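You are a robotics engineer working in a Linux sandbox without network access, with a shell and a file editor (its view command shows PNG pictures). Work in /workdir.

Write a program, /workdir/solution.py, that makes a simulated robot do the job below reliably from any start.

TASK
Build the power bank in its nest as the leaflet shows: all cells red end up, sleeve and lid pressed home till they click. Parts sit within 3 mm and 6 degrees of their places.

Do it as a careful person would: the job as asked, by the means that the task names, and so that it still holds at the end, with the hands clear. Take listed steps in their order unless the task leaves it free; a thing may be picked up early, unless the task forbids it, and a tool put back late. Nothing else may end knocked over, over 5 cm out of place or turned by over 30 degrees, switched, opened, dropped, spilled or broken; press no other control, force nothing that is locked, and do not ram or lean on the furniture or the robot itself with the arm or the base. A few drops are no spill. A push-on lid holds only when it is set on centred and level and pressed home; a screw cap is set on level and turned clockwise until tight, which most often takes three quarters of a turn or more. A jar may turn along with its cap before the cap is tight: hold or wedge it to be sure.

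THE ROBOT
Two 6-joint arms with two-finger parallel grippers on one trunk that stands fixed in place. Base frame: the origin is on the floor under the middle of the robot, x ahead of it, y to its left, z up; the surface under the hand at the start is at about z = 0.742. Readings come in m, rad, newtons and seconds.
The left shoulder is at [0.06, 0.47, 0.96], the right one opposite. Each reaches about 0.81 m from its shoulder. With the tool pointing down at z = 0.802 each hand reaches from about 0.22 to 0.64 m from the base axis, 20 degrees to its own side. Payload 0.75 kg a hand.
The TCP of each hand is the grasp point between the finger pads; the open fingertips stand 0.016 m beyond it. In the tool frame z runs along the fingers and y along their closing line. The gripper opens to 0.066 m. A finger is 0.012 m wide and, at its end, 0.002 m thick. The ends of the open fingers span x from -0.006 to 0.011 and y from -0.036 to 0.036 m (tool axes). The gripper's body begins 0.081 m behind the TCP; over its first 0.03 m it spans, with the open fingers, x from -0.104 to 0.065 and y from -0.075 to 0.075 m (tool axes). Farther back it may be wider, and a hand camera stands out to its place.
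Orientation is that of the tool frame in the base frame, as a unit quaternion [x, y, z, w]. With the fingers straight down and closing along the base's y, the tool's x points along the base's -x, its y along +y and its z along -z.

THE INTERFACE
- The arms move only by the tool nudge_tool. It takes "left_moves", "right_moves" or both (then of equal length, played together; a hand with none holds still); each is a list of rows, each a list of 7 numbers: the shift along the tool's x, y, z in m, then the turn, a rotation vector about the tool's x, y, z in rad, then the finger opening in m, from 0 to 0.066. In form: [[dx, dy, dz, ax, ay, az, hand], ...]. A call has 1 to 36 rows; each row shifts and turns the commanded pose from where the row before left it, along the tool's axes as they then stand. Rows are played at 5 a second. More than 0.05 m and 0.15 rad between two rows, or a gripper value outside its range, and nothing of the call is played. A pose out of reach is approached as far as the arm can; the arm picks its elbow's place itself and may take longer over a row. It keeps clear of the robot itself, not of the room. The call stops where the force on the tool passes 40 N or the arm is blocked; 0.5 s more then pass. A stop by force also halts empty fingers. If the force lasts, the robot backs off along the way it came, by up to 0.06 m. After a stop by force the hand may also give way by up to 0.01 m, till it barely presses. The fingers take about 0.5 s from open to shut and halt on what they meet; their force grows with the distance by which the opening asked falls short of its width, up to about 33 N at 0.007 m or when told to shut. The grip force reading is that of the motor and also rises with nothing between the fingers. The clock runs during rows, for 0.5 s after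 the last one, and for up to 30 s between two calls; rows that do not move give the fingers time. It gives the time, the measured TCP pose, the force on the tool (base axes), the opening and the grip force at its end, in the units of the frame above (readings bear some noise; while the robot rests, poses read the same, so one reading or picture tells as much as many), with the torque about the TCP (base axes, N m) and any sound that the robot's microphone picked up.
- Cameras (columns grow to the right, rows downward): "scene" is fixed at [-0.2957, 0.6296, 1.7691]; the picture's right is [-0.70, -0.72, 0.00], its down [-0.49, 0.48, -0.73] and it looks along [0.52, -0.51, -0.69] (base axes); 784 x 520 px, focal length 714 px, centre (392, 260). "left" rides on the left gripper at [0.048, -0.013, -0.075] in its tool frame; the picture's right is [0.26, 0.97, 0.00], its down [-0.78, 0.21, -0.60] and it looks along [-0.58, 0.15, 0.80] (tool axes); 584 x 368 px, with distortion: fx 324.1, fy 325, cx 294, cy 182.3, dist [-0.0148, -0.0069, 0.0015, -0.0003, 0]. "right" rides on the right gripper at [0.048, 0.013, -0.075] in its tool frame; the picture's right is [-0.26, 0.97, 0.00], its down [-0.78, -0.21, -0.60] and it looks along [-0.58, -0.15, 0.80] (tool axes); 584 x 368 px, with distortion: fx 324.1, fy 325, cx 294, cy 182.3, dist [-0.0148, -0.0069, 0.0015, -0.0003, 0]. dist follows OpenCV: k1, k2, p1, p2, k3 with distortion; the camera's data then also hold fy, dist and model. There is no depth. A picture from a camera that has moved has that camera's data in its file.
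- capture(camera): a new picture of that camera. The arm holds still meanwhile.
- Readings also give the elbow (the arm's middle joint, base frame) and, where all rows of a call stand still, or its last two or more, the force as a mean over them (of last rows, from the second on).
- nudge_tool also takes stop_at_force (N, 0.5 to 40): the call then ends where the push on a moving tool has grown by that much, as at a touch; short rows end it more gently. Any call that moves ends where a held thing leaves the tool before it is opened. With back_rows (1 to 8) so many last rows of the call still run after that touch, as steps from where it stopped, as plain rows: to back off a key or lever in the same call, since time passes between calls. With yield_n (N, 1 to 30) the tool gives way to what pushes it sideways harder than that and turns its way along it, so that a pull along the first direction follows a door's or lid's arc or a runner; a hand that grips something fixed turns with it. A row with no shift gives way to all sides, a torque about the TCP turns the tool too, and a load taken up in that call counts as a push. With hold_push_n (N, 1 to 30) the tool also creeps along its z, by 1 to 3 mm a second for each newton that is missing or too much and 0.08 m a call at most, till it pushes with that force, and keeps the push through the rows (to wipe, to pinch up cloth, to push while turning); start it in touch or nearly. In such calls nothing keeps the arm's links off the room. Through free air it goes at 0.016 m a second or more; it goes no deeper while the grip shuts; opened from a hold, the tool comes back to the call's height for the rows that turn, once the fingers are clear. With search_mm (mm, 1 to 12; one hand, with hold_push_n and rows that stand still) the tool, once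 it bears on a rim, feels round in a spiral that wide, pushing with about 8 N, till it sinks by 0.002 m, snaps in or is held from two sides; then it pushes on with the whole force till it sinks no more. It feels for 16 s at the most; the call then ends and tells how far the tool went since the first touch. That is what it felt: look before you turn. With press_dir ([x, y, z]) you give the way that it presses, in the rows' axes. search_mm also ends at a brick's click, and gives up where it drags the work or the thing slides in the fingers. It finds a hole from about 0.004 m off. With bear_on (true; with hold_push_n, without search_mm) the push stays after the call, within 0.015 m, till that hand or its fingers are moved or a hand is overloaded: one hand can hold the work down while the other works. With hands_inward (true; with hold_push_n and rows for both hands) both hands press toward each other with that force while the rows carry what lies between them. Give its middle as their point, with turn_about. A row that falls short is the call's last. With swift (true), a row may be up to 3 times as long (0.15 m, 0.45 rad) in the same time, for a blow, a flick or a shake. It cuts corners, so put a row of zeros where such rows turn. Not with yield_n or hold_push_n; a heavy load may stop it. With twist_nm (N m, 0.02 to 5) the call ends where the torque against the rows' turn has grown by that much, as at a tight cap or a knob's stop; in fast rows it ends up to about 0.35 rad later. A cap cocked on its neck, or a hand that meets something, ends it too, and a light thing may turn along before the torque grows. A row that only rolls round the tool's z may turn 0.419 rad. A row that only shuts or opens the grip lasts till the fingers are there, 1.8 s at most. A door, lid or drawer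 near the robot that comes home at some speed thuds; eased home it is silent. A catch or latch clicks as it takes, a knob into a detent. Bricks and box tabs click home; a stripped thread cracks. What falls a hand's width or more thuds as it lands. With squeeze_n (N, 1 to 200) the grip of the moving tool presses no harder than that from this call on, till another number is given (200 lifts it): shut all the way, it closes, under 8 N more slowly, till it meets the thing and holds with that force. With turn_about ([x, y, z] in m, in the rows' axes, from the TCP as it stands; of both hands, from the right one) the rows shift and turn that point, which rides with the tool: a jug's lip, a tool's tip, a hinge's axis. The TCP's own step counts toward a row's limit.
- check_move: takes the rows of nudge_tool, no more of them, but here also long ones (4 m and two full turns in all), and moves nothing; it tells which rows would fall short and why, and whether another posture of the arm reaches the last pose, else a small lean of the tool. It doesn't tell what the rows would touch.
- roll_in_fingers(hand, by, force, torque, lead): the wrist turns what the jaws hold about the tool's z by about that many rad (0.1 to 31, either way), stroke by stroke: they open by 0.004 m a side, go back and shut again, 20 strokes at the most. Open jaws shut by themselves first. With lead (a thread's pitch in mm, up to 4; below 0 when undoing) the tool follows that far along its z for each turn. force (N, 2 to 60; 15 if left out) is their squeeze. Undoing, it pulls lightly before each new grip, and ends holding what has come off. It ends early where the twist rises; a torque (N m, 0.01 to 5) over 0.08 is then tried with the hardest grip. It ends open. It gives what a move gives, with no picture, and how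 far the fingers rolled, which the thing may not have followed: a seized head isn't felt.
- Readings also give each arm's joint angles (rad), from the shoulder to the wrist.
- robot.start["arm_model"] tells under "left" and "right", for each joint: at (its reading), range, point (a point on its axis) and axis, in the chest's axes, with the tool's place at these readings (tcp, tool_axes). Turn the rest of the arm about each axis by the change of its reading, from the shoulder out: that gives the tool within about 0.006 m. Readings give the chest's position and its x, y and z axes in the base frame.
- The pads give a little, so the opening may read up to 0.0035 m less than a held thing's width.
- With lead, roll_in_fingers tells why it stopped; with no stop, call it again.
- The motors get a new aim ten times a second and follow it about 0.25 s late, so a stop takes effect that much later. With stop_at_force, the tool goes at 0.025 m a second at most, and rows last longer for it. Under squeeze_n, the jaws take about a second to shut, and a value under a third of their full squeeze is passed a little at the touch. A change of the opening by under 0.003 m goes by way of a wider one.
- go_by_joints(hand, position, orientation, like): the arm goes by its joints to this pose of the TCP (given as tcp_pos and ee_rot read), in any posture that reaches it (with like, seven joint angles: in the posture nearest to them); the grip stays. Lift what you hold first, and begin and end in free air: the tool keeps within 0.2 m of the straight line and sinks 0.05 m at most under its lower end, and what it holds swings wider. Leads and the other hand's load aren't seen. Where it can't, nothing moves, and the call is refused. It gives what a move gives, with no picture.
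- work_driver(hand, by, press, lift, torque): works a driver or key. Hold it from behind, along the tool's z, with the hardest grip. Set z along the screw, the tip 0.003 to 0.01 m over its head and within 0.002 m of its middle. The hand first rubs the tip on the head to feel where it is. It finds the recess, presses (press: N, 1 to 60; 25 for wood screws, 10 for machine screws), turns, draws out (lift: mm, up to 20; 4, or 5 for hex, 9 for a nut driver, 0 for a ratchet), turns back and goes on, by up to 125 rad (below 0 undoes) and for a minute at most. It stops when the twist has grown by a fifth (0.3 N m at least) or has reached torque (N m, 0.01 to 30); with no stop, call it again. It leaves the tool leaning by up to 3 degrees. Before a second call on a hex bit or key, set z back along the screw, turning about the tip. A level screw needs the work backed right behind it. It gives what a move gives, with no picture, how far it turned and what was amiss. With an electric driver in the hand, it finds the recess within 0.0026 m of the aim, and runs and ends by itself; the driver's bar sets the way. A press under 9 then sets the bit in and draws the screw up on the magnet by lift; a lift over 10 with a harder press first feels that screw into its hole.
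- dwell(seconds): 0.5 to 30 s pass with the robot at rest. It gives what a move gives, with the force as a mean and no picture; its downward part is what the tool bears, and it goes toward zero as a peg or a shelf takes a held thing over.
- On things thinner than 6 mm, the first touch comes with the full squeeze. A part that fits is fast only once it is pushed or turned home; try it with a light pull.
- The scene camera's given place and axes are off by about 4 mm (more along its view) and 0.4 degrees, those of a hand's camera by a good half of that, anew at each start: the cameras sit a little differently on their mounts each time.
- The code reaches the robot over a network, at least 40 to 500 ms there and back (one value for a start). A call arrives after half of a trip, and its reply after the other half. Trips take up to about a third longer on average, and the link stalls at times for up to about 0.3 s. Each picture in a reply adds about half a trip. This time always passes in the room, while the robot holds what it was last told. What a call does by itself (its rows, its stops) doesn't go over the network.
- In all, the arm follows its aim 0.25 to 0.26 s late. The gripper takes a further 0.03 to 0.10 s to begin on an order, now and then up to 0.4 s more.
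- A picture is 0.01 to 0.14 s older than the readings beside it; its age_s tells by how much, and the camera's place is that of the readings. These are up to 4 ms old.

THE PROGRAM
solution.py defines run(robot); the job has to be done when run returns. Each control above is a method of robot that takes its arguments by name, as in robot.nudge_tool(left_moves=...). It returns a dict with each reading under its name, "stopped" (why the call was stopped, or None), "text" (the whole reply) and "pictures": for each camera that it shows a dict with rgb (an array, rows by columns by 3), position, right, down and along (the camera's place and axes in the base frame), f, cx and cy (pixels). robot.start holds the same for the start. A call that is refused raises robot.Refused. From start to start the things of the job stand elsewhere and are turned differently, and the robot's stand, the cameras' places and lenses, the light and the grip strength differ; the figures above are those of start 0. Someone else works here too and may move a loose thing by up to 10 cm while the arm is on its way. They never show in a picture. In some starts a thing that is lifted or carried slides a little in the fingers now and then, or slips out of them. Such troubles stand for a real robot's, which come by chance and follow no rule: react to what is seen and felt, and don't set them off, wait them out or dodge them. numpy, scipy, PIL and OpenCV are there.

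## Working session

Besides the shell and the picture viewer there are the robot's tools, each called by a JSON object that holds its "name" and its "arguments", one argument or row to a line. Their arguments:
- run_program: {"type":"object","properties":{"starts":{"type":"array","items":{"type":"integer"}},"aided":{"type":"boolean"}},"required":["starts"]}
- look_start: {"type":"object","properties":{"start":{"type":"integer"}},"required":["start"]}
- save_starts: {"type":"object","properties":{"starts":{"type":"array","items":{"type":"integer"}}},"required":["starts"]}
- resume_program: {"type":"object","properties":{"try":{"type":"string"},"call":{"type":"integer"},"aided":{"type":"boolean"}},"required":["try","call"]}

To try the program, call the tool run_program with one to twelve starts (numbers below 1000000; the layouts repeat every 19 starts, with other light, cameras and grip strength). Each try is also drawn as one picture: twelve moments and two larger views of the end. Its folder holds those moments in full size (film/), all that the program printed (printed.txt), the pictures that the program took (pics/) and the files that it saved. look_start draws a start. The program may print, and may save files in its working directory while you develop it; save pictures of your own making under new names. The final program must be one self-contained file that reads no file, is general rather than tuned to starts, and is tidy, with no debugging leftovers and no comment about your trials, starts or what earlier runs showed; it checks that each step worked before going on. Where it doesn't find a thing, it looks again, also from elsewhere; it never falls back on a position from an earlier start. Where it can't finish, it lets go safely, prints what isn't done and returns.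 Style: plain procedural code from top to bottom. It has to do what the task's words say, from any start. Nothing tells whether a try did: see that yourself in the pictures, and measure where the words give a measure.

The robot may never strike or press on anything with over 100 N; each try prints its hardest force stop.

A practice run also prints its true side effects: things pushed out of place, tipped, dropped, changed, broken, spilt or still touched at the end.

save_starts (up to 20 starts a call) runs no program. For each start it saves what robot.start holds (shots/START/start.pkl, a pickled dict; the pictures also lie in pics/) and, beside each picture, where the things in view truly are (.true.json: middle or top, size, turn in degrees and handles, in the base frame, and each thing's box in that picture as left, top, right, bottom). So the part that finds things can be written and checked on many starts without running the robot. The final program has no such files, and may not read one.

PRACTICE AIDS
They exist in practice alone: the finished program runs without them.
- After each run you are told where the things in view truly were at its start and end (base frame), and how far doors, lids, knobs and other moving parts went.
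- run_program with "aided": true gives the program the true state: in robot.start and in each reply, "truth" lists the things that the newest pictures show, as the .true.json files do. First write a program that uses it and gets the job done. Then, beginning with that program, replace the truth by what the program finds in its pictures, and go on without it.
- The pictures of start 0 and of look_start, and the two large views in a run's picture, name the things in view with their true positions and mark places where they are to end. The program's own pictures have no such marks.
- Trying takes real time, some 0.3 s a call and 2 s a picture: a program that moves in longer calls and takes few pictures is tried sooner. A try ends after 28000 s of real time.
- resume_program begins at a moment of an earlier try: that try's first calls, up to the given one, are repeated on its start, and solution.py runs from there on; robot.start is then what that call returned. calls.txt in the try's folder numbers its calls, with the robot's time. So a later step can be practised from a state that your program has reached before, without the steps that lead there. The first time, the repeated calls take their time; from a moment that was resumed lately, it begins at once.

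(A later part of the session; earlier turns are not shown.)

```bash
cd /workdir && cat src/e_vision.py src/f_belief.py src/g_motion.py
```

```text
# ----------------------------------------------------------------------------
# Pictures: laying a shape's edges onto the edges that a picture shows.
# ----------------------------------------------------------------------------

GAMMA = 2.2
BEARINGS = 16


def view_of(picture):
    """A picture with its lens. Edges are measured in linear light, where blur does not shift them."""
    light = (((np.arange(256) + 0.5) / 256) ** GAMMA).astype("f4")[picture["rgb"]]
    axes = np.array([picture["right"], picture["down"], picture["along"]]).T
    grey = picture["rgb"].astype("f4").mean(axis=2)
    grain = np.median(np.abs(cv2.Laplacian(cv2.GaussianBlur(grey, (0, 0), 0.6), cv2.CV_32F)))
    return Record(rgb=picture["rgb"], light=cv2.GaussianBlur(light, (0, 0), 0.6), faint=0.8 + 0.5 * grain,
                  stated=pose(picture["position"], Rotation.from_matrix(axes).as_matrix()),
                  focal=np.array([picture["f"], picture.get("fy", picture["f"])]),
                  centre=np.array([picture["cx"], picture["cy"]]) - 0.5,
                  dist=np.array(picture.get("dist", np.zeros(5)), float), evidence={}, colours={})


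def project(view, points):
    p = (points - view.pose[:3, 3]) @ view.pose[:3, :3]
    x, y = np.moveaxis(np.clip(p[..., :2] / np.maximum(p[..., 2:], MM), -2, 2), -1, 0)
    k1, k2, p1, p2, k3 = view.dist
    r = x * x + y * y
    gain = 1 + r * (k1 + r * (k2 + r * k3))
    bent = (x * gain + 2 * p1 * x * y + p2 * (r + 2 * x * x), y * gain + p1 * (r + 2 * y * y) + 2 * p2 * x * y)
    return np.stack(bent, axis=-1) * view.focal + view.centre


def in_picture(view, pixels, border=4):
    height, width = view.rgb.shape[:2]
    return (pixels > border).all(axis=-1) & (pixels < (width - 1 - border, height - 1 - border)).all(axis=-1)


def sample(image, pixels):
    grid = pixels.astype("f4").reshape(len(pixels), -1, 2)
    values = cv2.remap(image, grid, None, cv2.INTER_LINEAR, borderMode=cv2.BORDER_REPLICATE)
    return values.reshape(pixels.shape[:-1] + (-1,))


def pick(image, pixels, *layer):
    """The values of the nearest pixels."""
    u, v = (np.clip(pixels[..., k] + 0.5, 0, image.shape[-1 - k] - 1).astype(int) for k in (0, 1))
    return image[(*layer, v, u)]


def unhidden(view, points, blinds):
    """Which points lie in the picture and behind none of the blinds: (shape, pose, growth)."""
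    eye = view.pose[:3, 3]
    seen = in_picture(view, project(view, points))
    nearer = points + 1.5 * MM * unit(eye - points)
    for form, T, grow in blinds:
        middle = apply(T, form["middle"]) - eye
        rays = nearer - eye
        along = np.clip(rays @ middle / (rays * rays).sum(axis=1), 0, 1)
        near = seen & (np.linalg.norm(rays * along[:, None] - middle, axis=1) < form["radius"] + grow)
        if near.any():
            seen[near] = ~hidden(form, T, eye, nearer[near], grow)
    return seen


def visible_edges(view, form, T, blinds):
    """The shape's edge rows that the camera can see, and their share of all that face it. On a shape
    that stands on edge or is seen edge on, either side of an edge may be the brighter."""
    eye = apply(inv(T), view.pose[:3, 3])
    rows = edges_seen_from(form, eye)
    rows = rows[~hidden(form, np.eye(4), eye, rows[:, :3])]
    rows[:, 9] *= (abs(T[2, 2]) > 0.6) & (np.abs(unit(eye - rows[:, :3])[:, 2]) > 0.2)
    seen = unhidden(view, apply(T, rows[:, :3]), blinds)
    return rows[seen], seen.sum() / max(len(seen), 1)


def outline(view, rows, T):
    """Edge rows in the picture: pixels, inward normals, and the pixels' motion per step of the pose."""
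    points, axes = apply(T, rows[:, :3]), view.pose[:3, :3]
    p = (points - view.pose[:3, 3]) @ axes
    flow = (axes.T[:2] - (p[:, :2] / p[:, 2:])[:, :, None] * axes[:, 2]) * (view.focal / p[:, 2:])[:, :, None]
    tangent = np.einsum("nij,nj->ni", flow, rows[:, 3:6] @ T[:3, :3].T)
    inward = np.einsum("nij,nj->ni", flow, rows[:, 6:9] @ T[:3, :3].T)
    normal = unit(np.c_[-tangent[:, 1], tangent[:, 0]])
    normal[(normal * inward).sum(axis=1) < 0] *= -1
    motion = np.concatenate([flow, np.cross((points - T[:3, 3])[:, None], flow)], axis=2)
    return project(view, points), normal, motion


def nearest_edges(view, pixels, normal, inside, reach):
    """For each pixel: how far along its normal the best edge lies, and how distinct it is (0 to 1)."""
    s = np.arange(-reach - 1.5, reach + 1.6, 0.5)
    across = pixels[:, None] + s[:, None] * normal[:, None]
    profile = sum(sample(view.light, across + k * normal[:, None, ::-1] * (1, -1)) for k in (-1.2, 0, 1.2)) / 3
    profile *= 255 / GAMMA * profile.mean(axis=(1, 2), keepdims=True) ** (1 / GAMMA - 1)
    slope = profile[:, 2:] - profile[:, :-2]
    strength = np.sqrt((slope * slope).mean(axis=2))
    middle = strength[:, 1:-1]
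    peak = (middle >= strength[:, :-2]) & (middle > strength[:, 2:]) & (middle > view.faint)
    peak &= inside[:, None] * slope[:, 1:-1].mean(axis=2) > -0.3 * middle
    score = peak * middle / (middle + 8) * np.exp(-0.5 * (s[2:-2] / (0.6 * reach)) ** 2)
    i, k = np.arange(len(pixels)), score.argmax(axis=1)
    before, at, after = strength[i, k], strength[i, k + 1], strength[i, k + 2]
    offset = s[k + 2] + np.clip(0.25 * (before - after) / np.minimum(before - 2 * at + after, -1e-6), -0.5, 0.5)
    return offset, (score[i, k] > 0) * (at / (at + 3 * view.faint)) ** 2


def evidence_maps(view, slack):
    """Per bearing, how surely an edge that brightens that way lies within `slack` pixels of each pixel."""
    if not view.evidence:
        smooth = cv2.GaussianBlur(view.rgb.astype("f4"), (0, 0), 0.8)
        gx, gy = (cv2.Sobel(smooth, cv2.CV_32F, *d, scale=1 / 8) for d in ((1, 0), (0, 1)))
        xx, yy, xy = (cv2.transform(g, np.full((1, 3), 1 / 3)) for g in (gx * gx, gy * gy, gx * gy))
        strength, angle = np.sqrt(xx + yy), 0.5 * np.arctan2(2 * xy, xx - yy)
        c, s = np.cos(angle), np.sin(angle)
        here = np.indices(angle.shape, dtype="f4")
        beside = [cv2.remap(strength, here[1] + k * c, here[0] + k * s, cv2.INTER_LINEAR) for k in (1, -1)]
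        ridge = (strength >= np.maximum(*beside)) * strength ** 2 / (strength ** 2 + (2.5 * view.faint) ** 2)
        brightens = (gx.mean(axis=2) * c + gy.mean(axis=2) * s) / (strength + 1e-6)
        maps = []
        for a in np.arange(BEARINGS) * 2 * np.pi / BEARINGS:
            agree = c * float(np.cos(a)) + s * float(np.sin(a))
            maps.append(ridge * np.clip(8 * np.abs(agree) - 6.7, 0, 1) * (agree * brightens > -0.3))
        view.evidence[0] = (np.array(maps) * 255).astype("u1")
    if slack not in view.evidence:
        disc = cv2.getStructuringElement(cv2.MORPH_ELLIPSE, (2 * slack + 1, 2 * slack + 1))
        maps = np.array([cv2.GaussianBlur(cv2.dilate(m, disc), (0, 0), 0.6 * slack) for m in view.evidence[0]])
        maps[:, (0, -1)] = maps[:, :, (0, -1)] = 0
        view.evidence[slack] = np.r_[maps, np.maximum(maps, np.roll(maps, BEARINGS // 2, axis=0))]
    return view.evidence[slack]


def likely_poses(view, rows, T, spread, count):
    """Scores a grid of poses within the covariance `spread` of T; gives the best as (score, pose)."""
    rows = some_of(rows, 90)
    pixels, normal, motion = outline(view, rows, T)
    root = np.linalg.cholesky(spread + 1e-12 * np.eye(6))
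    across = np.einsum("ni,nij->nj", normal, motion) @ root
    _, sway, ways = np.linalg.svd(across / np.sqrt(len(rows)), full_matrices=False)
    pitch = 1.2
    while np.prod(2 * np.round(2.6 * sway / pitch) + 1) > 12000:
        pitch *= 1.15
    axes = [np.arange(-n, n + 1) * pitch / max(s, 1e-9) for s, n in zip(sway, np.round(2.6 * sway / pitch))]
    grid = np.stack(np.meshgrid(*axes), axis=-1).reshape(-1, len(axes))
    grid = grid[(grid * grid).sum(axis=1) < 3.3 ** 2]
    steps = grid @ ways @ root.T
    maps = evidence_maps(view, int(min(round(pitch), 5)))
    bearing = np.arctan2(normal[:, 1], normal[:, 0]) + np.pi * (rows[:, 9] == DARKER)
    layer = np.round(bearing * BEARINGS / (2 * np.pi)).astype(int) % BEARINGS + BEARINGS * (rows[:, 9] == EITHER)
    evidence = pick(maps, pixels + np.tensordot(steps, motion, (1, 2)), layer)
    score = evidence @ rows[:, 10] / (255 * rows[:, 10].sum()) - 0.004 * (grid * grid).sum(axis=1)
    best = []
    while len(best) < count and score.max() > 0:
        k = score.argmax()
        best.append((score[k], moved(T, steps[k])))
        score[np.linalg.norm((grid - grid[k]) * sway, axis=1) < 2.1 * pitch] = 0
    return best


def refine(view, form, start, T, spread, blinds, reaches=(3.5, 2.5, 2.0, 1.5)):
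    """Fits a shape from `start`, held near T by the covariance `spread`; None if too little of it shows.

    The answer gives the pose, the share of the visible edges that the picture bears out (support), how
    many more it bears out than not (evidence), and its knowledge of the pose as a matrix and a gradient."""
    hold, fitted = np.linalg.inv(spread + 1e-12 * np.eye(6)), start
    for i, reach in enumerate(reaches):
        if i % 2 == 0:
            rows, shown = visible_edges(view, form, fitted, blinds)
        if len(rows) < 12:
            return None
        pixels, normal, motion = outline(view, rows, fitted)
        offset, distinct = nearest_edges(view, pixels, normal, rows[:, 9], reach)
        J, step = np.einsum("ni,nij->nj", normal, motion), np.zeros(6)
        for scale in (reach, reach / 2, reach / 3):
            weight = distinct * rows[:, 10] / (1 + ((offset - J @ step) / scale) ** 2) ** 2
            weight /= 0.25 ** 2 + 0.04 ** 2 * weight.sum()
            knowledge = J.T @ (J * weight[:, None])
            step = np.linalg.solve(knowledge + hold, J.T @ (weight * offset) + hold @ step_between(fitted, T))
        fitted, miss = moved(fitted, step), offset - J @ step
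    borne = np.minimum(distinct / 0.2, 1) / (1 + (miss / 0.7) ** 4)
    away = step_between(T, fitted)
    return Record(pose=fitted, support=borne @ rows[:, 10] / rows[:, 10].sum(), shown=shown,
                  evidence=(2 * borne - 1) @ rows[:, 10], knowledge=knowledge,
                  gradient=J.T @ (weight * miss), surprise=np.sqrt(away @ hold @ away))


def locate(view, form, T, spread, blinds, tries=3):
    """The best fit of a shape that is expected at T with the covariance `spread`, or None."""
    rows, _ = visible_edges(view, form, T, blinds)
    if len(rows) < 12:
        return None
    _, normal, motion = outline(view, rows, T)
    J = np.einsum("ni,nij->nj", normal, motion)
    starts = [T]
    if np.einsum("ni,ij,nj->", J, spread, J) / len(J) > 1.2 ** 2:
        starts += [start for _, start in likely_poses(view, rows, T, spread, tries)]
    fits = [refine(view, form, start, T, spread, blinds) for start in starts]
    return max(filter(None, fits), key=lambda fit: fit.support - 0.004 * fit.surprise ** 2, default=None)
# ----------------------------------------------------------------------------
# Belief. One Kalman filter holds the errors of both arms and of all things.
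# Each arm has 24 of them: joint zeros, camera mount, base, and a small wobble
# of the tool that fades as the arm moves on. Each thing has six.
# ----------------------------------------------------------------------------

def spread_of(shift, angle):
    """A pose covariance from standard deviations in millimetres and degrees."""
    return np.diag(np.r_[np.broadcast_to(shift, 3) * MM, np.broadcast_to(angle, 3) * DEG] ** 2)


def free_axes(thing, T, shift, tilt, yaw):
    """A covariance for a thing at T that leaves out any turn about a round thing's own axis."""
    spread = spread_of(shift, (tilt, tilt, yaw))
    if thing.folds == ROUND:
        across = np.eye(3) - np.outer(T[:3, 2], T[:3, 2])
        spread[3:, 3:] = across @ spread[3:, 3:] @ across
    return spread


WOBBLE = spread_of(0.2, 0.08)
ARM_SPREAD = block_diag(np.eye(6) * (2 * DEG) ** 2, spread_of(3, 0.3), spread_of(2.5, 0.3), WOBBLE)


def carried_to(origin, point):
    """Turns a step about `origin` into the same step about `point`."""
    X = np.eye(6)
    X[:3, 3:] = np.cross(np.eye(3), point - origin).T
    return X


def tool_pose(arm, joints=None):
    """Where the tool truly is at these motor angles; at the present ones if none are given."""
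    return moved(arm.base @ tool_at(arm.hand, (arm.joints if joints is None else joints) + arm.zeros), arm.wobble)


def motor_angles(arm, T):
    """The motor angles that truly put the tool at T; takes one pose or a stack of them."""
    wobbled = np.array(T)
    wobbled[..., :3, 3] -= arm.wobble[:3]
    wobbled[..., :3, :3] = turn(-arm.wobble[3:]) @ wobbled[..., :3, :3]
    return joints_for(arm.hand, inv(arm.base) @ wobbled) - arm.zeros


def pose_of(thing):
    """A thing's pose in the base frame. While it is held, its own record is in the tool frame."""
    return tool_pose(thing.holder) @ thing.pose if thing.holder else thing.pose


def tool_errors(job, arm, point):
    """How the filter's errors move a point that rides on the tool."""
    tool, J = jacobian(arm.hand, arm.joints + arm.zeros)
    rows = np.zeros((6, len(job.spread)))
    X = carried_to(tool[:3, 3], point)
    rows[:, arm.slot:arm.slot + 24] = np.c_[X @ J, np.zeros((6, 6)), carried_to(SHOULDER[arm.hand], point), X]
    return rows


def errors_in_view(job, arm, thing):
    """How the filter's errors move a thing against this arm's camera."""
    point, tool = pose_of(thing)[:3, 3], tool_pose(arm)
    rows = -tool_errors(job, arm, point)
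    rows[:, arm.slot + 6:arm.slot + 12] = -carried_to((tool @ arm.mount)[:3, 3], point) @ np.kron(np.eye(2), tool[:3, :3])
    if thing.holder:
        rows += tool_errors(job, thing.holder, point)
    if thing.slot is not None:
        axes = tool_pose(thing.holder)[:3, :3] if thing.holder else np.eye(3)
        rows[:, thing.slot:thing.slot + 6] = np.kron(np.eye(2), axes)
    return rows


def believe(job, thing, T, spread, holder=None):
    """Starts a thing's estimate anew."""
    own = slice(thing.slot, thing.slot + 6)
    thing.pose, thing.holder = T, holder
    job.spread[own, :] = job.spread[:, own] = 0
    job.spread[own, own] = spread


def believe_on(job, thing, base, offset, spread):
    """Starts a thing's estimate at an offset from another thing, whose errors it then shares."""
    believe(job, thing, base.pose @ offset, spread)
    own, other = slice(thing.slot, thing.slot + 6), slice(base.slot, base.slot + 6)
    X = carried_to(base.pose[:3, 3], thing.pose[:3, 3])
    job.spread[own, :] += X @ job.spread[other, :]
    job.spread[:, own] += job.spread[:, other] @ X.T


def doubt(job, thing, spread):
    """Allows for a thing having been shifted a little."""
    job.spread[thing.slot:thing.slot + 6, thing.slot:thing.slot + 6] += spread


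def set_joints(job, arm, joints):
    keep = np.exp(-size(joints - arm.joints) / 0.5)
    own = slice(arm.slot + 18, arm.slot + 24)
    arm.joints, arm.wobble = joints, arm.wobble * keep
    job.spread[own, :] *= keep
    job.spread[:, own] *= keep
    job.spread[own, own] += (1 - keep * keep) * WOBBLE


def correct(job, errors):
    for arm in job.arms.values():
        zeros, mount, base, wobble = errors[arm.slot:arm.slot + 24].reshape(4, 6)
        shoulder = pose(SHOULDER[arm.hand])
        arm.zeros, arm.mount, arm.wobble = arm.zeros + zeros, moved(arm.mount, mount), arm.wobble + wobble
        arm.base = moved(shoulder, base) @ inv(shoulder) @ arm.base
    for thing in job.things:
        if thing.pose is not None:
            thing.pose = moved(thing.pose, errors[thing.slot:thing.slot + 6])


def absorb(job, view, thing, fit):
    """Takes a fit into the filter. A second pass and some added doubt make up for large corrections."""
    seen = inv(view.pose) @ fit.pose
    rows = errors_in_view(job, view.arm, thing)
    gain = job.spread @ rows.T @ np.linalg.inv(np.eye(6) + fit.knowledge @ rows @ job.spread @ rows.T)
    total = np.zeros(len(job.spread))
    for _ in range(2):
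        miss = step_between(pose_of(thing), view.pose @ seen) + rows @ total
        errors = gain @ (fit.knowledge @ miss + fit.gradient) - total
        correct(job, errors)
        total += errors
        view.pose = tool_pose(view.arm) @ view.arm.mount
    job.spread -= gain @ fit.knowledge @ rows @ job.spread
    job.spread = (job.spread + job.spread.T) / 2 + np.diag((0.04 * total) ** 2)
# ----------------------------------------------------------------------------
# Motion. The command (`aim`) is kept as motor angles. Friction and weight make
# each joint trail it by an amount that depends on the way the joint last moved.
# ----------------------------------------------------------------------------

STIFFNESS = np.array([220, 220, 300, 60, 100, 10])  # of the joints, in N m per rad


class Trouble(Exception):
    """A step did not work out and has to be looked at and tried again."""


def wrist_reach(arm, joints):
    return size((chain(arm.hand, joints)[2][3] - SHOULDER[arm.hand])[:2])


def play_of(arm, joints):
    """How far the command leads each joint while that moves backward, and forward."""
    raising = -75 * wrist_reach(arm, joints)
    return np.array([[-2.5, raising, -13, -2.5, -4, -2.5], [2.5, -6, 2, 2.5, 3, 2.5]]) * 1e-3


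def take_reading(job, reply):
    for arm in job.arms.values():
        set_joints(job, arm, joints_read(reply, arm.hand))
        arm.gap = reply[arm.hand + "_opening"]
    job.reply = reply
    job.clicks += "snap" in str(reply.get("heard"))
    job.pops += "pop" in str(reply.get("heard"))


def slack_aim(arm):
    return arm.joints + play_of(arm, arm.joints).mean(axis=0)


def lose_aim(arm, why):
    """After a stop, or a move that fell short, the command is no longer known exactly."""
    arm.aim, arm.aim_known = slack_aim(arm), False
    raise Trouble(f"the {arm.hand} arm did not get there ({why})")


def send(job, arm, rows, **options):
    rows = [[float(x) for x in row] + [float(arm.opening)] for row in rows]
    for first in range(0, len(rows), 36):
        take_reading(job, job.robot.nudge_tool(**{arm.hand + "_moves": rows[first:first + 36]}, **options))
        if job.reply["stopped"] or "out of reach" in job.reply["text"]:
            lose_aim(arm, job.reply["stopped"] or "out of reach")


def play(job, arm, aims, stride=35 * MM, rest=0, **options):
    """Moves the command through the given motor angles, at most `stride` a row."""
    rows = []
    for aim in aims:
        for n in itertools.count(1):
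            poses = [tool_at(arm.hand, q) for q in np.linspace(arm.aim, aim, n + 1)]
            steps = [step_between(np.eye(4), inv(A) @ B) for A, B in itertools.pairwise(poses)]
            if all(size(step[:3]) < stride and size(step[3:]) < 0.145 for step in steps):
                break
        rows, arm.aim = rows + steps, aim
    send(job, arm, rows + [np.zeros(6)] * rest, **options)


def name_aim(job, arm, aim):
    """Sets the command outright, by naming its pose. As a sum of steps it drifts, and a stop loses it."""
    T = tool_at(arm.hand, aim)
    with contextlib.suppress(job.robot.Refused):
        take_reading(job, job.robot.go_by_joints(
            hand=arm.hand, position=T[:3, 3].tolist(), orientation=Rotation.from_matrix(T[:3, :3]).as_quat().tolist(),
            like=list(job.reply[arm.hand + "_joint angles"])))
        arm.aim, arm.aim_known = aim, True


def follow(job, arm, path, **options):
    """Takes the joints through the waypoints, with the command leading each by its play."""
    aims, lead = [], arm.aim - arm.joints
    for before, joints in itertools.pairwise([arm.joints, *path]):
        if np.isnan(joints).any():
            raise Trouble("the place is out of reach")
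        backward, forward = play_of(arm, joints)
        lead = np.select([joints > before + 0.002, joints < before - 0.002], [forward, backward], lead)
        aims.append(joints + lead)
    play(job, arm, aims, **options)
    if path and np.abs(arm.joints - path[-1]).max() > 0.06:
        lose_aim(arm, "it stands off its aim")


def shift_aim(job, arm, shift, stride=12 * MM, **options):
    """Shifts the command without turning it, which is the steadiest way for the arm to move."""
    aim = joints_for(arm.hand, moved(tool_at(arm.hand, arm.aim), shift))
    if np.isnan(aim).any():
        raise Trouble("the place is out of reach")
    n = int(size(shift) / stride) + 1
    row = np.r_[shift @ tool_at(arm.hand, arm.aim)[:3, :3] / n, 0, 0, 0]
    arm.aim = aim
    send(job, arm, [row] * n, **options)


def steer(job, arm, miss, sink, free=False):
    """One small step down and against a level miss. It takes up the waist's play at once, and it adds
    nothing where the command already strains. In `free` air only friction holds, so it may strain more."""
    axes, start = about_z(arm.joints[0]), tool_pose(arm)[:3, 3]
    gain, strain = 1.3 if free and arm.sticks else 0.65, 2.2 if free else 1
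    outward, across, _ = gain * np.clip(np.r_[miss[:2], 0] @ axes, -3 * MM, 3 * MM)
    lead, (backward, forward) = arm.aim - arm.joints, play_of(arm, arm.joints)
    reach = wrist_reach(arm, arm.joints)
    if abs(across) > 0.25 * MM:
        across += np.sign(across) * max(0.7 * forward[0] - np.sign(across) * lead[0], 0) * reach
    across = np.clip(across, min((-0.008 * strain - lead[0]) * reach, 0), max((0.008 * strain - lead[0]) * reach, 0))
    if lead[2] < backward[2] - 0.01 * strain if outward > 0 else lead[2] > forward[2] + 0.012 * strain:
        outward = 0
    shift_aim(job, arm, axes @ (outward, across, -sink))
    arm.sticks = abs((tool_pose(arm)[:2, 3] - start[:2]) @ unit(miss[:2])) < 0.15 * size(miss[:2])


def bearing(arm):
    """How far the tool stands above where it would hang in free air: about 0.6 N a millimetre."""
    above = tool_at(arm.hand, arm.joints)[2, 3] - tool_at(arm.hand, arm.aim)[2, 3]
    return above - 3.5 * MM + 0.013 * wrist_reach(arm, arm.joints)


def bear_down(job, arm, anchor, force):
    """Strains each joint by its share of an upright force; a command that is merely lowered would push outward
    just as hard. Only the shoulder moves. The other joints keep the angles `anchor`, in the middle of their play."""
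    aim = anchor + play_of(arm, anchor).mean(axis=0)
    aim[1] = arm.joints[1] + play_of(arm, anchor)[1, 1]
    play(job, arm, [aim - force * jacobian(arm.hand, arm.joints)[1][2] / STIFFNESS], stride=5 * MM)


def slacken(job, arm):
    """Takes the strain out of the command, so that the arm does not spring aside when it is freed."""
    play(job, arm, [slack_aim(arm)], stride=8 * MM)


def set_opening(job, arm, opening, **options):
    arm.opening = float(np.clip(opening, 0, WIDE_OPEN))
    send(job, arm, [np.zeros(6)], **options)
```

```bash
cd /workdir && cat src/h_look.py src/i_room.py src/j_plan.py
```

```text
# ----------------------------------------------------------------------------
# Looking: every picture keeps the things in it, and the arm's errors, up to date.
# ----------------------------------------------------------------------------

def known(job):
    return [thing for thing in job.things if thing.pose is not None]


def middle_of(thing):
    return apply(pose_of(thing), thing.form["middle"])


def blinds_for(job, view, thing=None):
    """What may hide a thing in this view: the fingers and all other things."""
    jaws = (view.jaws, view.pose @ inv(view.arm.mount), MM)
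    return [jaws] + [(other.form, pose_of(other), 0.3 * MM) for other in known(job) if other is not thing]


def take_view(job, arm):
    view = view_of(job.robot.capture(camera=arm.hand)["pictures"][arm.hand])
    set_joints(job, arm, joints_near(arm.hand, arm.joints, view.stated @ inv(arm.stated_mount), 1e-4))
    view.arm, view.joints, view.pose, view.fits = arm, arm.joints, tool_pose(arm) @ arm.mount, {}
    view.jaws = jaws_shape(round(arm.gap / MM))
    return view


def track(job, view, thing, blinds, leeway=0):
    """Fits a thing where it is expected. A fit that counts goes into the filter."""
    rows = errors_in_view(job, view.arm, thing)
    spread = 2 * rows @ job.spread @ rows.T + spread_of(0.3, 0.2)
    fit = locate(view, thing.form, pose_of(thing), spread, blinds)
    if fit:
        vague = np.trace(spread[:3, :3]) > (12 * MM) ** 2
        fit.counts = fit.support + leeway > (thing.good if vague else thing.fair) and fit.shown > (0.6 if vague else 0.15)
        if fit.counts:
            absorb(job, view, thing, fit)
    return fit


def look(job, arm, things):
    view = take_view(job, arm)
    for thing in things:
        if thing.pose is not None:
            view.fits[thing.name] = track(job, view, thing, blinds_for(job, view, thing))
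    return view


def confirmed(view, thing):
    fit = view.fits.get(thing.name)
    return bool(fit) and fit.counts
# ----------------------------------------------------------------------------
# Room: how near the hand comes to things, and paths that keep clear of them.
# ----------------------------------------------------------------------------

CRUISE = TABLE + 120 * MM


def cloud_of(things):
    return np.vstack([np.zeros((0, 3))] + [apply(thing.pose, thing.cloud) for thing in things if not thing.holder])


def load_of(job, arm):
    return next((thing for thing in job.things if thing.holder is arm), None)


def on_its_side(thing):
    """Whether the jaws close along a thing's z instead of its y, because it has come to stand on a long side."""
    return thing.folds < ROUND and abs(thing.pose[1, 2] if thing.holder else thing.pose[2, 1]) > 0.7


def width_of(thing):
    return thing.height if on_its_side(thing) else thing.width


def bodies_at(job, arm, tool, opening):
    """The shapes that move with the tool, each with its pose."""
    load = load_of(job, arm)
    gap = width_of(load) if load else opening
    return [(HAND, tool), (jaws_shape(round(gap / MM)), tool)] + ([(load.form, tool @ load.pose)] if load else [])


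def lowest_of(bodies):
    return min(apply(T, form["corners"])[:, 2].min() for form, T in bodies)


@lru_cache(64)
def hand_outline(gap):
    """Points along the edges of the hand and its fingers."""
    edges = [corners[[a, b]] for corners in HAND["solids"] + jaws_shape(gap)["solids"]
             for face in ConvexHull(corners).simplices for a, b in itertools.combinations(face, 2)]
    points = np.vstack([np.linspace(a, b, int(size(b - a) / (8 * MM)) + 2) for a, b in edges])
    return points[np.unique(np.floor(points / (5 * MM)), axis=0, return_index=True)[1]]


def room_to_fixtures(arm, joints, opening):
    """The hand's room to the wall behind the leaflet and to the robot's own deck. The controller
    keeps off the deck by its readings, with a margin, so the pose as it is read counts as well."""
    points = hand_outline(round(opening / MM))
    true, read = apply(tool_pose(arm, joints), points), apply(tool_at(arm.hand, joints), points)
    return min(arm.fence - true[:, 0].max(), distance_to(DECK, np.eye(4), true) + 4 * MM,
               distance_to(DECK, np.eye(4), read) - 2 * MM)


def room_at(job, arm, joints, cloud):
    bodies = bodies_at(job, arm, tool_pose(arm, joints), arm.opening)
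    return min(lowest_of(bodies) - TABLE, room_to_fixtures(arm, joints, arm.opening),
               *(distance_to(form, T, cloud) for form, T in bodies))


def room_along(job, arm, start, end, cloud):
    steps = int(np.abs(end - start) @ (30, 30, 25, 10, 10, 6)) + 2
    return min(room_at(job, arm, joints, cloud) for joints in np.linspace(start, end, steps)[1:])


def ways_out(job, arm, joints):
    """Postures near these joints with the hand at cruising height or above, more and more drawn in."""
    postures = []
    for drawn_in, extra in ((0, 0), (0.3, 0.02), (0, 0.07), (0.7, 0.06), (1.2, 0.1)):
        q = np.clip(joints + drawn_in * np.array([0, -0.6, 1, 0, -0.3, 0]), LOWEST + 0.1, HIGHEST - 0.1)
        q[4] = max(q[4], min(joints[4], 0.25))
        while q[1] > -1 and lowest_of(bodies_at(job, arm, tool_pose(arm, q), arm.opening)) < CRUISE + extra:
            q[1] -= 0.03
        postures.append(q)
    return postures


def path_to(job, arm, end):
    """Waypoints to the motor angles `end`: the first path with ample room, or else the roomiest."""
    start, cloud = arm.joints, cloud_of(known(job))
    enough = min(20 * MM, 0.8 * room_at(job, arm, start, cloud), 0.8 * room_at(job, arm, end, cloud))
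    if np.abs(end - start).max() < 0.25 and room_along(job, arm, start, end, cloud) >= enough:
        return [end]
    outs = [(q, room_along(job, arm, start, q, cloud)) for q in ways_out(job, arm, start)]
    ins = [(q, room_along(job, arm, q, end, cloud)) for q in ways_out(job, arm, end)]
    best, most = None, -np.inf
    for i, k in sorted(itertools.product(range(len(outs)), repeat=2), key=sum):
        room = min(outs[i][1], ins[k][1])
        if room > most:
            room = min(room, room_along(job, arm, outs[i][0], ins[k][0], cloud) - 5 * MM)
        if room > most:
            best, most = [outs[i][0], ins[k][0], end], room
        if most >= enough:
            break
    if most < min(0, enough):
        raise Trouble("there is no free path")
    return best


def park_joints(arm):
    side = 1 if arm.hand == "left" else -1
    return np.array([-0.1 * side, -0.55, 2.25, 0, 1.3, 0])


def move_to(job, arm, joints):
    if np.isnan(joints).any():
        raise Trouble("the place is out of reach")
    if not arm.aim_known:
        name_aim(job, arm, slack_aim(arm))
    follow(job, arm, path_to(job, arm, joints), rest=1)


def park(job, arm):
    if size(arm.joints - park_joints(arm)) > 0.2:
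        move_to(job, arm, park_joints(arm))


def travel(job, arm, tool):
    """Takes the tool to a pose in free air, with the other arm out of the way."""
    for other in job.arms.values():
        if other is not arm:
            park(job, other)
    move_to(job, arm, motor_angles(arm, tool))
    name_aim(job, arm, arm.aim)


def rise(job, arm, height):
    """Straight up, as far as the arm's reach allows."""
    tool = tool_pose(arm)
    path = motor_angles(arm, np.array([raised(tool, h) for h in np.linspace(0, height, 5)[1:]]))
    follow(job, arm, [joints for joints in path if joints[2] > ELBOW_CRANK + 0.1], stride=12 * MM, rest=1)


def get_clear(job, arm):
    """Straight up till the hand and its load have room on all sides."""
    for _ in range(5):
        if room_at(job, arm, arm.joints, cloud_of(known(job))) > 8 * MM:
            break
        rise(job, arm, 25 * MM)
# ----------------------------------------------------------------------------
# Planning: which hand, which grip, and whether the thing has to be set down on
# the way so that it can be gripped anew or by the other hand.
# ----------------------------------------------------------------------------

HOVER = 45 * MM
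RELAY_COST = 9


def site(base, offset, entry=0.0, lift=0.0, cost=0.0):
    """A place for a thing: an offset from another thing, or a pose if `base` is None. The thing
    first meets something at `entry` above the place, and it is let go at `lift` above it."""
    return Record(base=base, offset=offset, entry=entry, lift=lift, cost=cost)


def pose_at(place):
    return place.base.pose @ place.offset if place.base else place.offset


def spins_of(thing):
    return np.array([level((0, 0, 0), k * 2 * np.pi / thing.folds) for k in range(thing.folds)])


def is_lying(thing):
    """Whether a thing is not upright; for a held one, whether it was picked up so."""
    return thing.lay if thing.holder else tilt_of(thing.pose) > 0.5


def is_thin(thing):
    """Whether a thing is so thin that, to pick it off the table, the fingertips have to touch that."""
    return thing.height < 5 * MM


def cell_grips(thing):
    """The camera sees a cell swing in the fingers only if it does not look along it."""
    for (rank, height), tilt, flip in itertools.product(enumerate(thing.tips), range(0, 181, 10), (0, np.pi)):
        R = about_y(np.pi - tilt * DEG) @ about_z(flip)
        grip = pose(UP * (height + 4 * MM) - R @ (TIP - 4 * MM * UP), R)
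        yield grip, 0.5 * rank + 2 * max(1 - abs(apply(grip, (48 * MM, 0, -75 * MM))[0]) / (25 * MM), 0)


def upright_grips(thing):
    offsets = (0,) if thing.folds == ROUND else range(-24, 25, 8)
    for (rank, height), tilt, flip, x in itertools.product(enumerate(thing.tips), range(-44, 45, 4), (0, np.pi), offsets):
        R = about_y(np.pi - tilt * DEG) @ about_z(flip)
        tip = (x * MM, 0, height + TIP_HALF_WIDTH * abs(np.sin(tilt * DEG)))
        yield pose(tip - R @ TIP, R), 1.5 * rank + (x / 13) ** 2


def righting_grips(thing):
    """Grips from all round, for a part that has fallen over."""
    closing = turn((np.pi / 2 * on_its_side(thing), 0, 0))
    for quarter, along, tilt, flip in itertools.product(range(4), (-0.6, 0, 0.6), range(-60, 61, 10), (0, np.pi)):
        face = pose(UP * thing.height / 2, closing @ about_y(quarter * np.pi / 2))
        length, _, depth = np.abs((2 * thing.form["high"][0], thing.width, thing.height) @ face[:3, :3])
        R = about_y(np.pi - tilt * DEG) @ about_z(flip)
        sunk = min(0.6 * depth + 2 * MM, 12 * MM) - 0.6 * TIP_HALF_WIDTH * abs(np.sin(tilt * DEG))
        if length > 20 * MM or not along:
            yield face @ pose((along * length / 2, 0, depth / 2 - sunk) - R @ TIP, R), 2 * along ** 2


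def grips_of(thing):
    """Tool poses in the thing's frame, and their costs."""
    grips = cell_grips if thing.kind == "cell" else righting_grips if is_lying(thing) else upright_grips
    return [np.array(column, float) for column in zip(*grips(thing))]


def posture_cost(arm, tools):
    """How awkward each tool pose is for the arm; infinite where it cannot be held above the table."""
    q = motor_angles(arm, tools)
    bend = np.maximum(q[..., 2] + arm.zeros[2] - ELBOW_CRANK, 0.01)
    tilt = np.arccos(np.clip(-tools[..., 2, 2], -1, 1))
    cost = (tilt / (45 * DEG)) ** 2 + (0.7 / bend) ** 2 + (0.35 / np.maximum(q[..., 4], 0.01)) ** 2
    lowest = (tools[..., 2, :3] @ HAND["corners"].T).min(axis=-1) + tools[..., 2, 3]
    cost += 50 * np.maximum(q[..., 1] - HIGHEST[1] + 0.1, 0)
    fine = ((q > LOWEST + 0.1) & (q < HIGHEST - (0.1, 0.04, 0.1, 0.1, 0.1, 0.1))).all(axis=-1)
    fine &= (bend > 0.25) & (q[..., 4] > 0.2)
    return np.where(fine & (lowest > TABLE + 17 * MM), cost, np.inf)


def opening_for(thing, margin=None):
    """The opening with this margin a side, or else the one for picking up. A lying cell guides the fingers round itself."""
    margin = margin or (2.7 if thing.kind == "cell" and is_lying(thing) else 4) * MM
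    return min(width_of(thing) + 2 * margin, WIDE_OPEN)


def crowding(arm, thing, T, tool, opening, cloud):
    """The cost of the hand's nearness to other things while it handles `thing` at T."""
    jaws = jaws_shape(round(opening / MM))
    room = room_to_fixtures(arm, motor_angles(arm, tool), opening)
    if room < 0.8 * MM or lowest_of([(jaws, tool)]) < TABLE - (5 if is_thin(thing) else 2) * MM:
        return np.inf
    room = min(room, room_to_fixtures(arm, motor_angles(arm, raised(tool, 20 * MM)), WIDE_OPEN),
               distance_to(HAND, tool, np.r_[cloud, apply(T, thing.cloud)]) - 3 * MM, distance_to(jaws, tool, cloud))
    return (3 * MM / room) ** 1.5 if room > 0.8 * MM else np.inf


def leans_for(thing):
    """Slight changes to the first grip, in the thing's frame, for where the plain grips are awkward.
    An upright part is gripped leaning away from the robot; a lying one less deeply, and turned a little."""
    if thing.holder or thing.folds == ROUND and not is_lying(thing):
        return []
    if is_lying(thing):
        shallow = inv(thing.pose) @ raised(thing.pose, 2.5 * MM)
        return [shallow @ pose(R=about_z(spin * DEG)) for spin in ((0, 5, -5) if thing.folds == ROUND else (0,))]
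    pivot, side = pose(UP * thing.tips[0]), np.sign(thing.pose[0, 1])
    return [pivot @ pose(R=turn((-side * roll * DEG, 0, 0))) @ inv(pivot) for roll in (4, 8)]


def plan(job, thing, goals, spots, obstacles, lean):
    """The next leg of the cheapest way to one of the goals, or None if there is none.

    Costs are tabled by place, grip (with its hand) and spin. Nearness to other things is
    worked out only for the entries that the cheapest way would use. After setbacks the
    grips' costs are shuffled, so that the same failure is not repeated."""
    grips, grip_costs = grips_of(thing)
    arms = [arm for arm in job.arms.values() for _ in grips]
    grips, grip_costs = np.r_[grips, grips], np.r_[grip_costs, grip_costs]
    grip_costs += job.dice.uniform(0, 3 * max(job.setbacks - 1, 0), len(grips))
    if thing.holder:
        arms, grips, grip_costs = arms + [thing.holder], np.r_[grips, [inv(thing.pose)]], np.r_[grip_costs, 0]
    spins, cloud = spins_of(thing), cloud_of(other for other in obstacles if other is not thing)
    places = [site(None, pose_of(thing) @ lean)] + goals + spots
    poses = np.array([raised(pose_at(place), place.lift) for place in places])
    table = np.empty((len(places), len(grips), len(spins)))
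    for arm in job.arms.values():
        own = np.array([other is arm for other in arms])
        for i, place in enumerate(places):
            tools = poses[i] @ spins @ grips[own, None]
            above = posture_cost(arm, raised(tools, place.entry - place.lift + HOVER))
            table[i, own] = (posture_cost(arm, tools) + 0.2 * above) * (2 if place.base else 1) + place.cost
    if thing.holder:
        table[0] = np.inf
        table[0, -1] = 0
    checked, best, first_spot = {(0, len(grips) - 1, 0)} if thing.holder else set(), table.min(axis=2), 1 + len(goals)
    while True:
        stops = [best[1:first_spot]]
        for _ in range(2 if spots else 0):
            onward = (best[first_spot:] + grip_costs + np.min(stops[-1], axis=0)).min(axis=1) + RELAY_COST
            stops.append(np.r_[best[1:first_spot], best[first_spot:] + onward[:, None]])
        way, total, i = [], None, 0
        for costs in stops[::-1]:
            by_grip = best[i] + grip_costs + costs.min(axis=0)
            g = by_grip.argmin()
            total = total or by_grip[g]
            way += [(i, g, table[i, g].argmin())]
            i = 1 + costs[:, g].argmin()
            way += [(i, g, table[i, g].argmin())]
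            if i < first_spot:
                break
        if not np.isfinite(total):
            return None
        if checked.issuperset(way):
            (_, g, before), (i, _, after) = way[:2]
            return Record(arm=arms[g], grip=lean @ spins[before] @ grips[g], place=places[i], spin=spins[after],
                          tool=poses[i] @ spins[after] @ grips[g], final=i < first_spot, cost=total)
        for i, g, s in set(way) - checked:
            checked.add((i, g, s))
            opening = opening_for(thing, 2 * MM if 0 < i < first_spot else None)
            table[i, g, s] += crowding(arms[g], thing, poses[i], poses[i] @ spins[s] @ grips[g], opening, cloud)
            best[i, g] = table[i, g].min()
```

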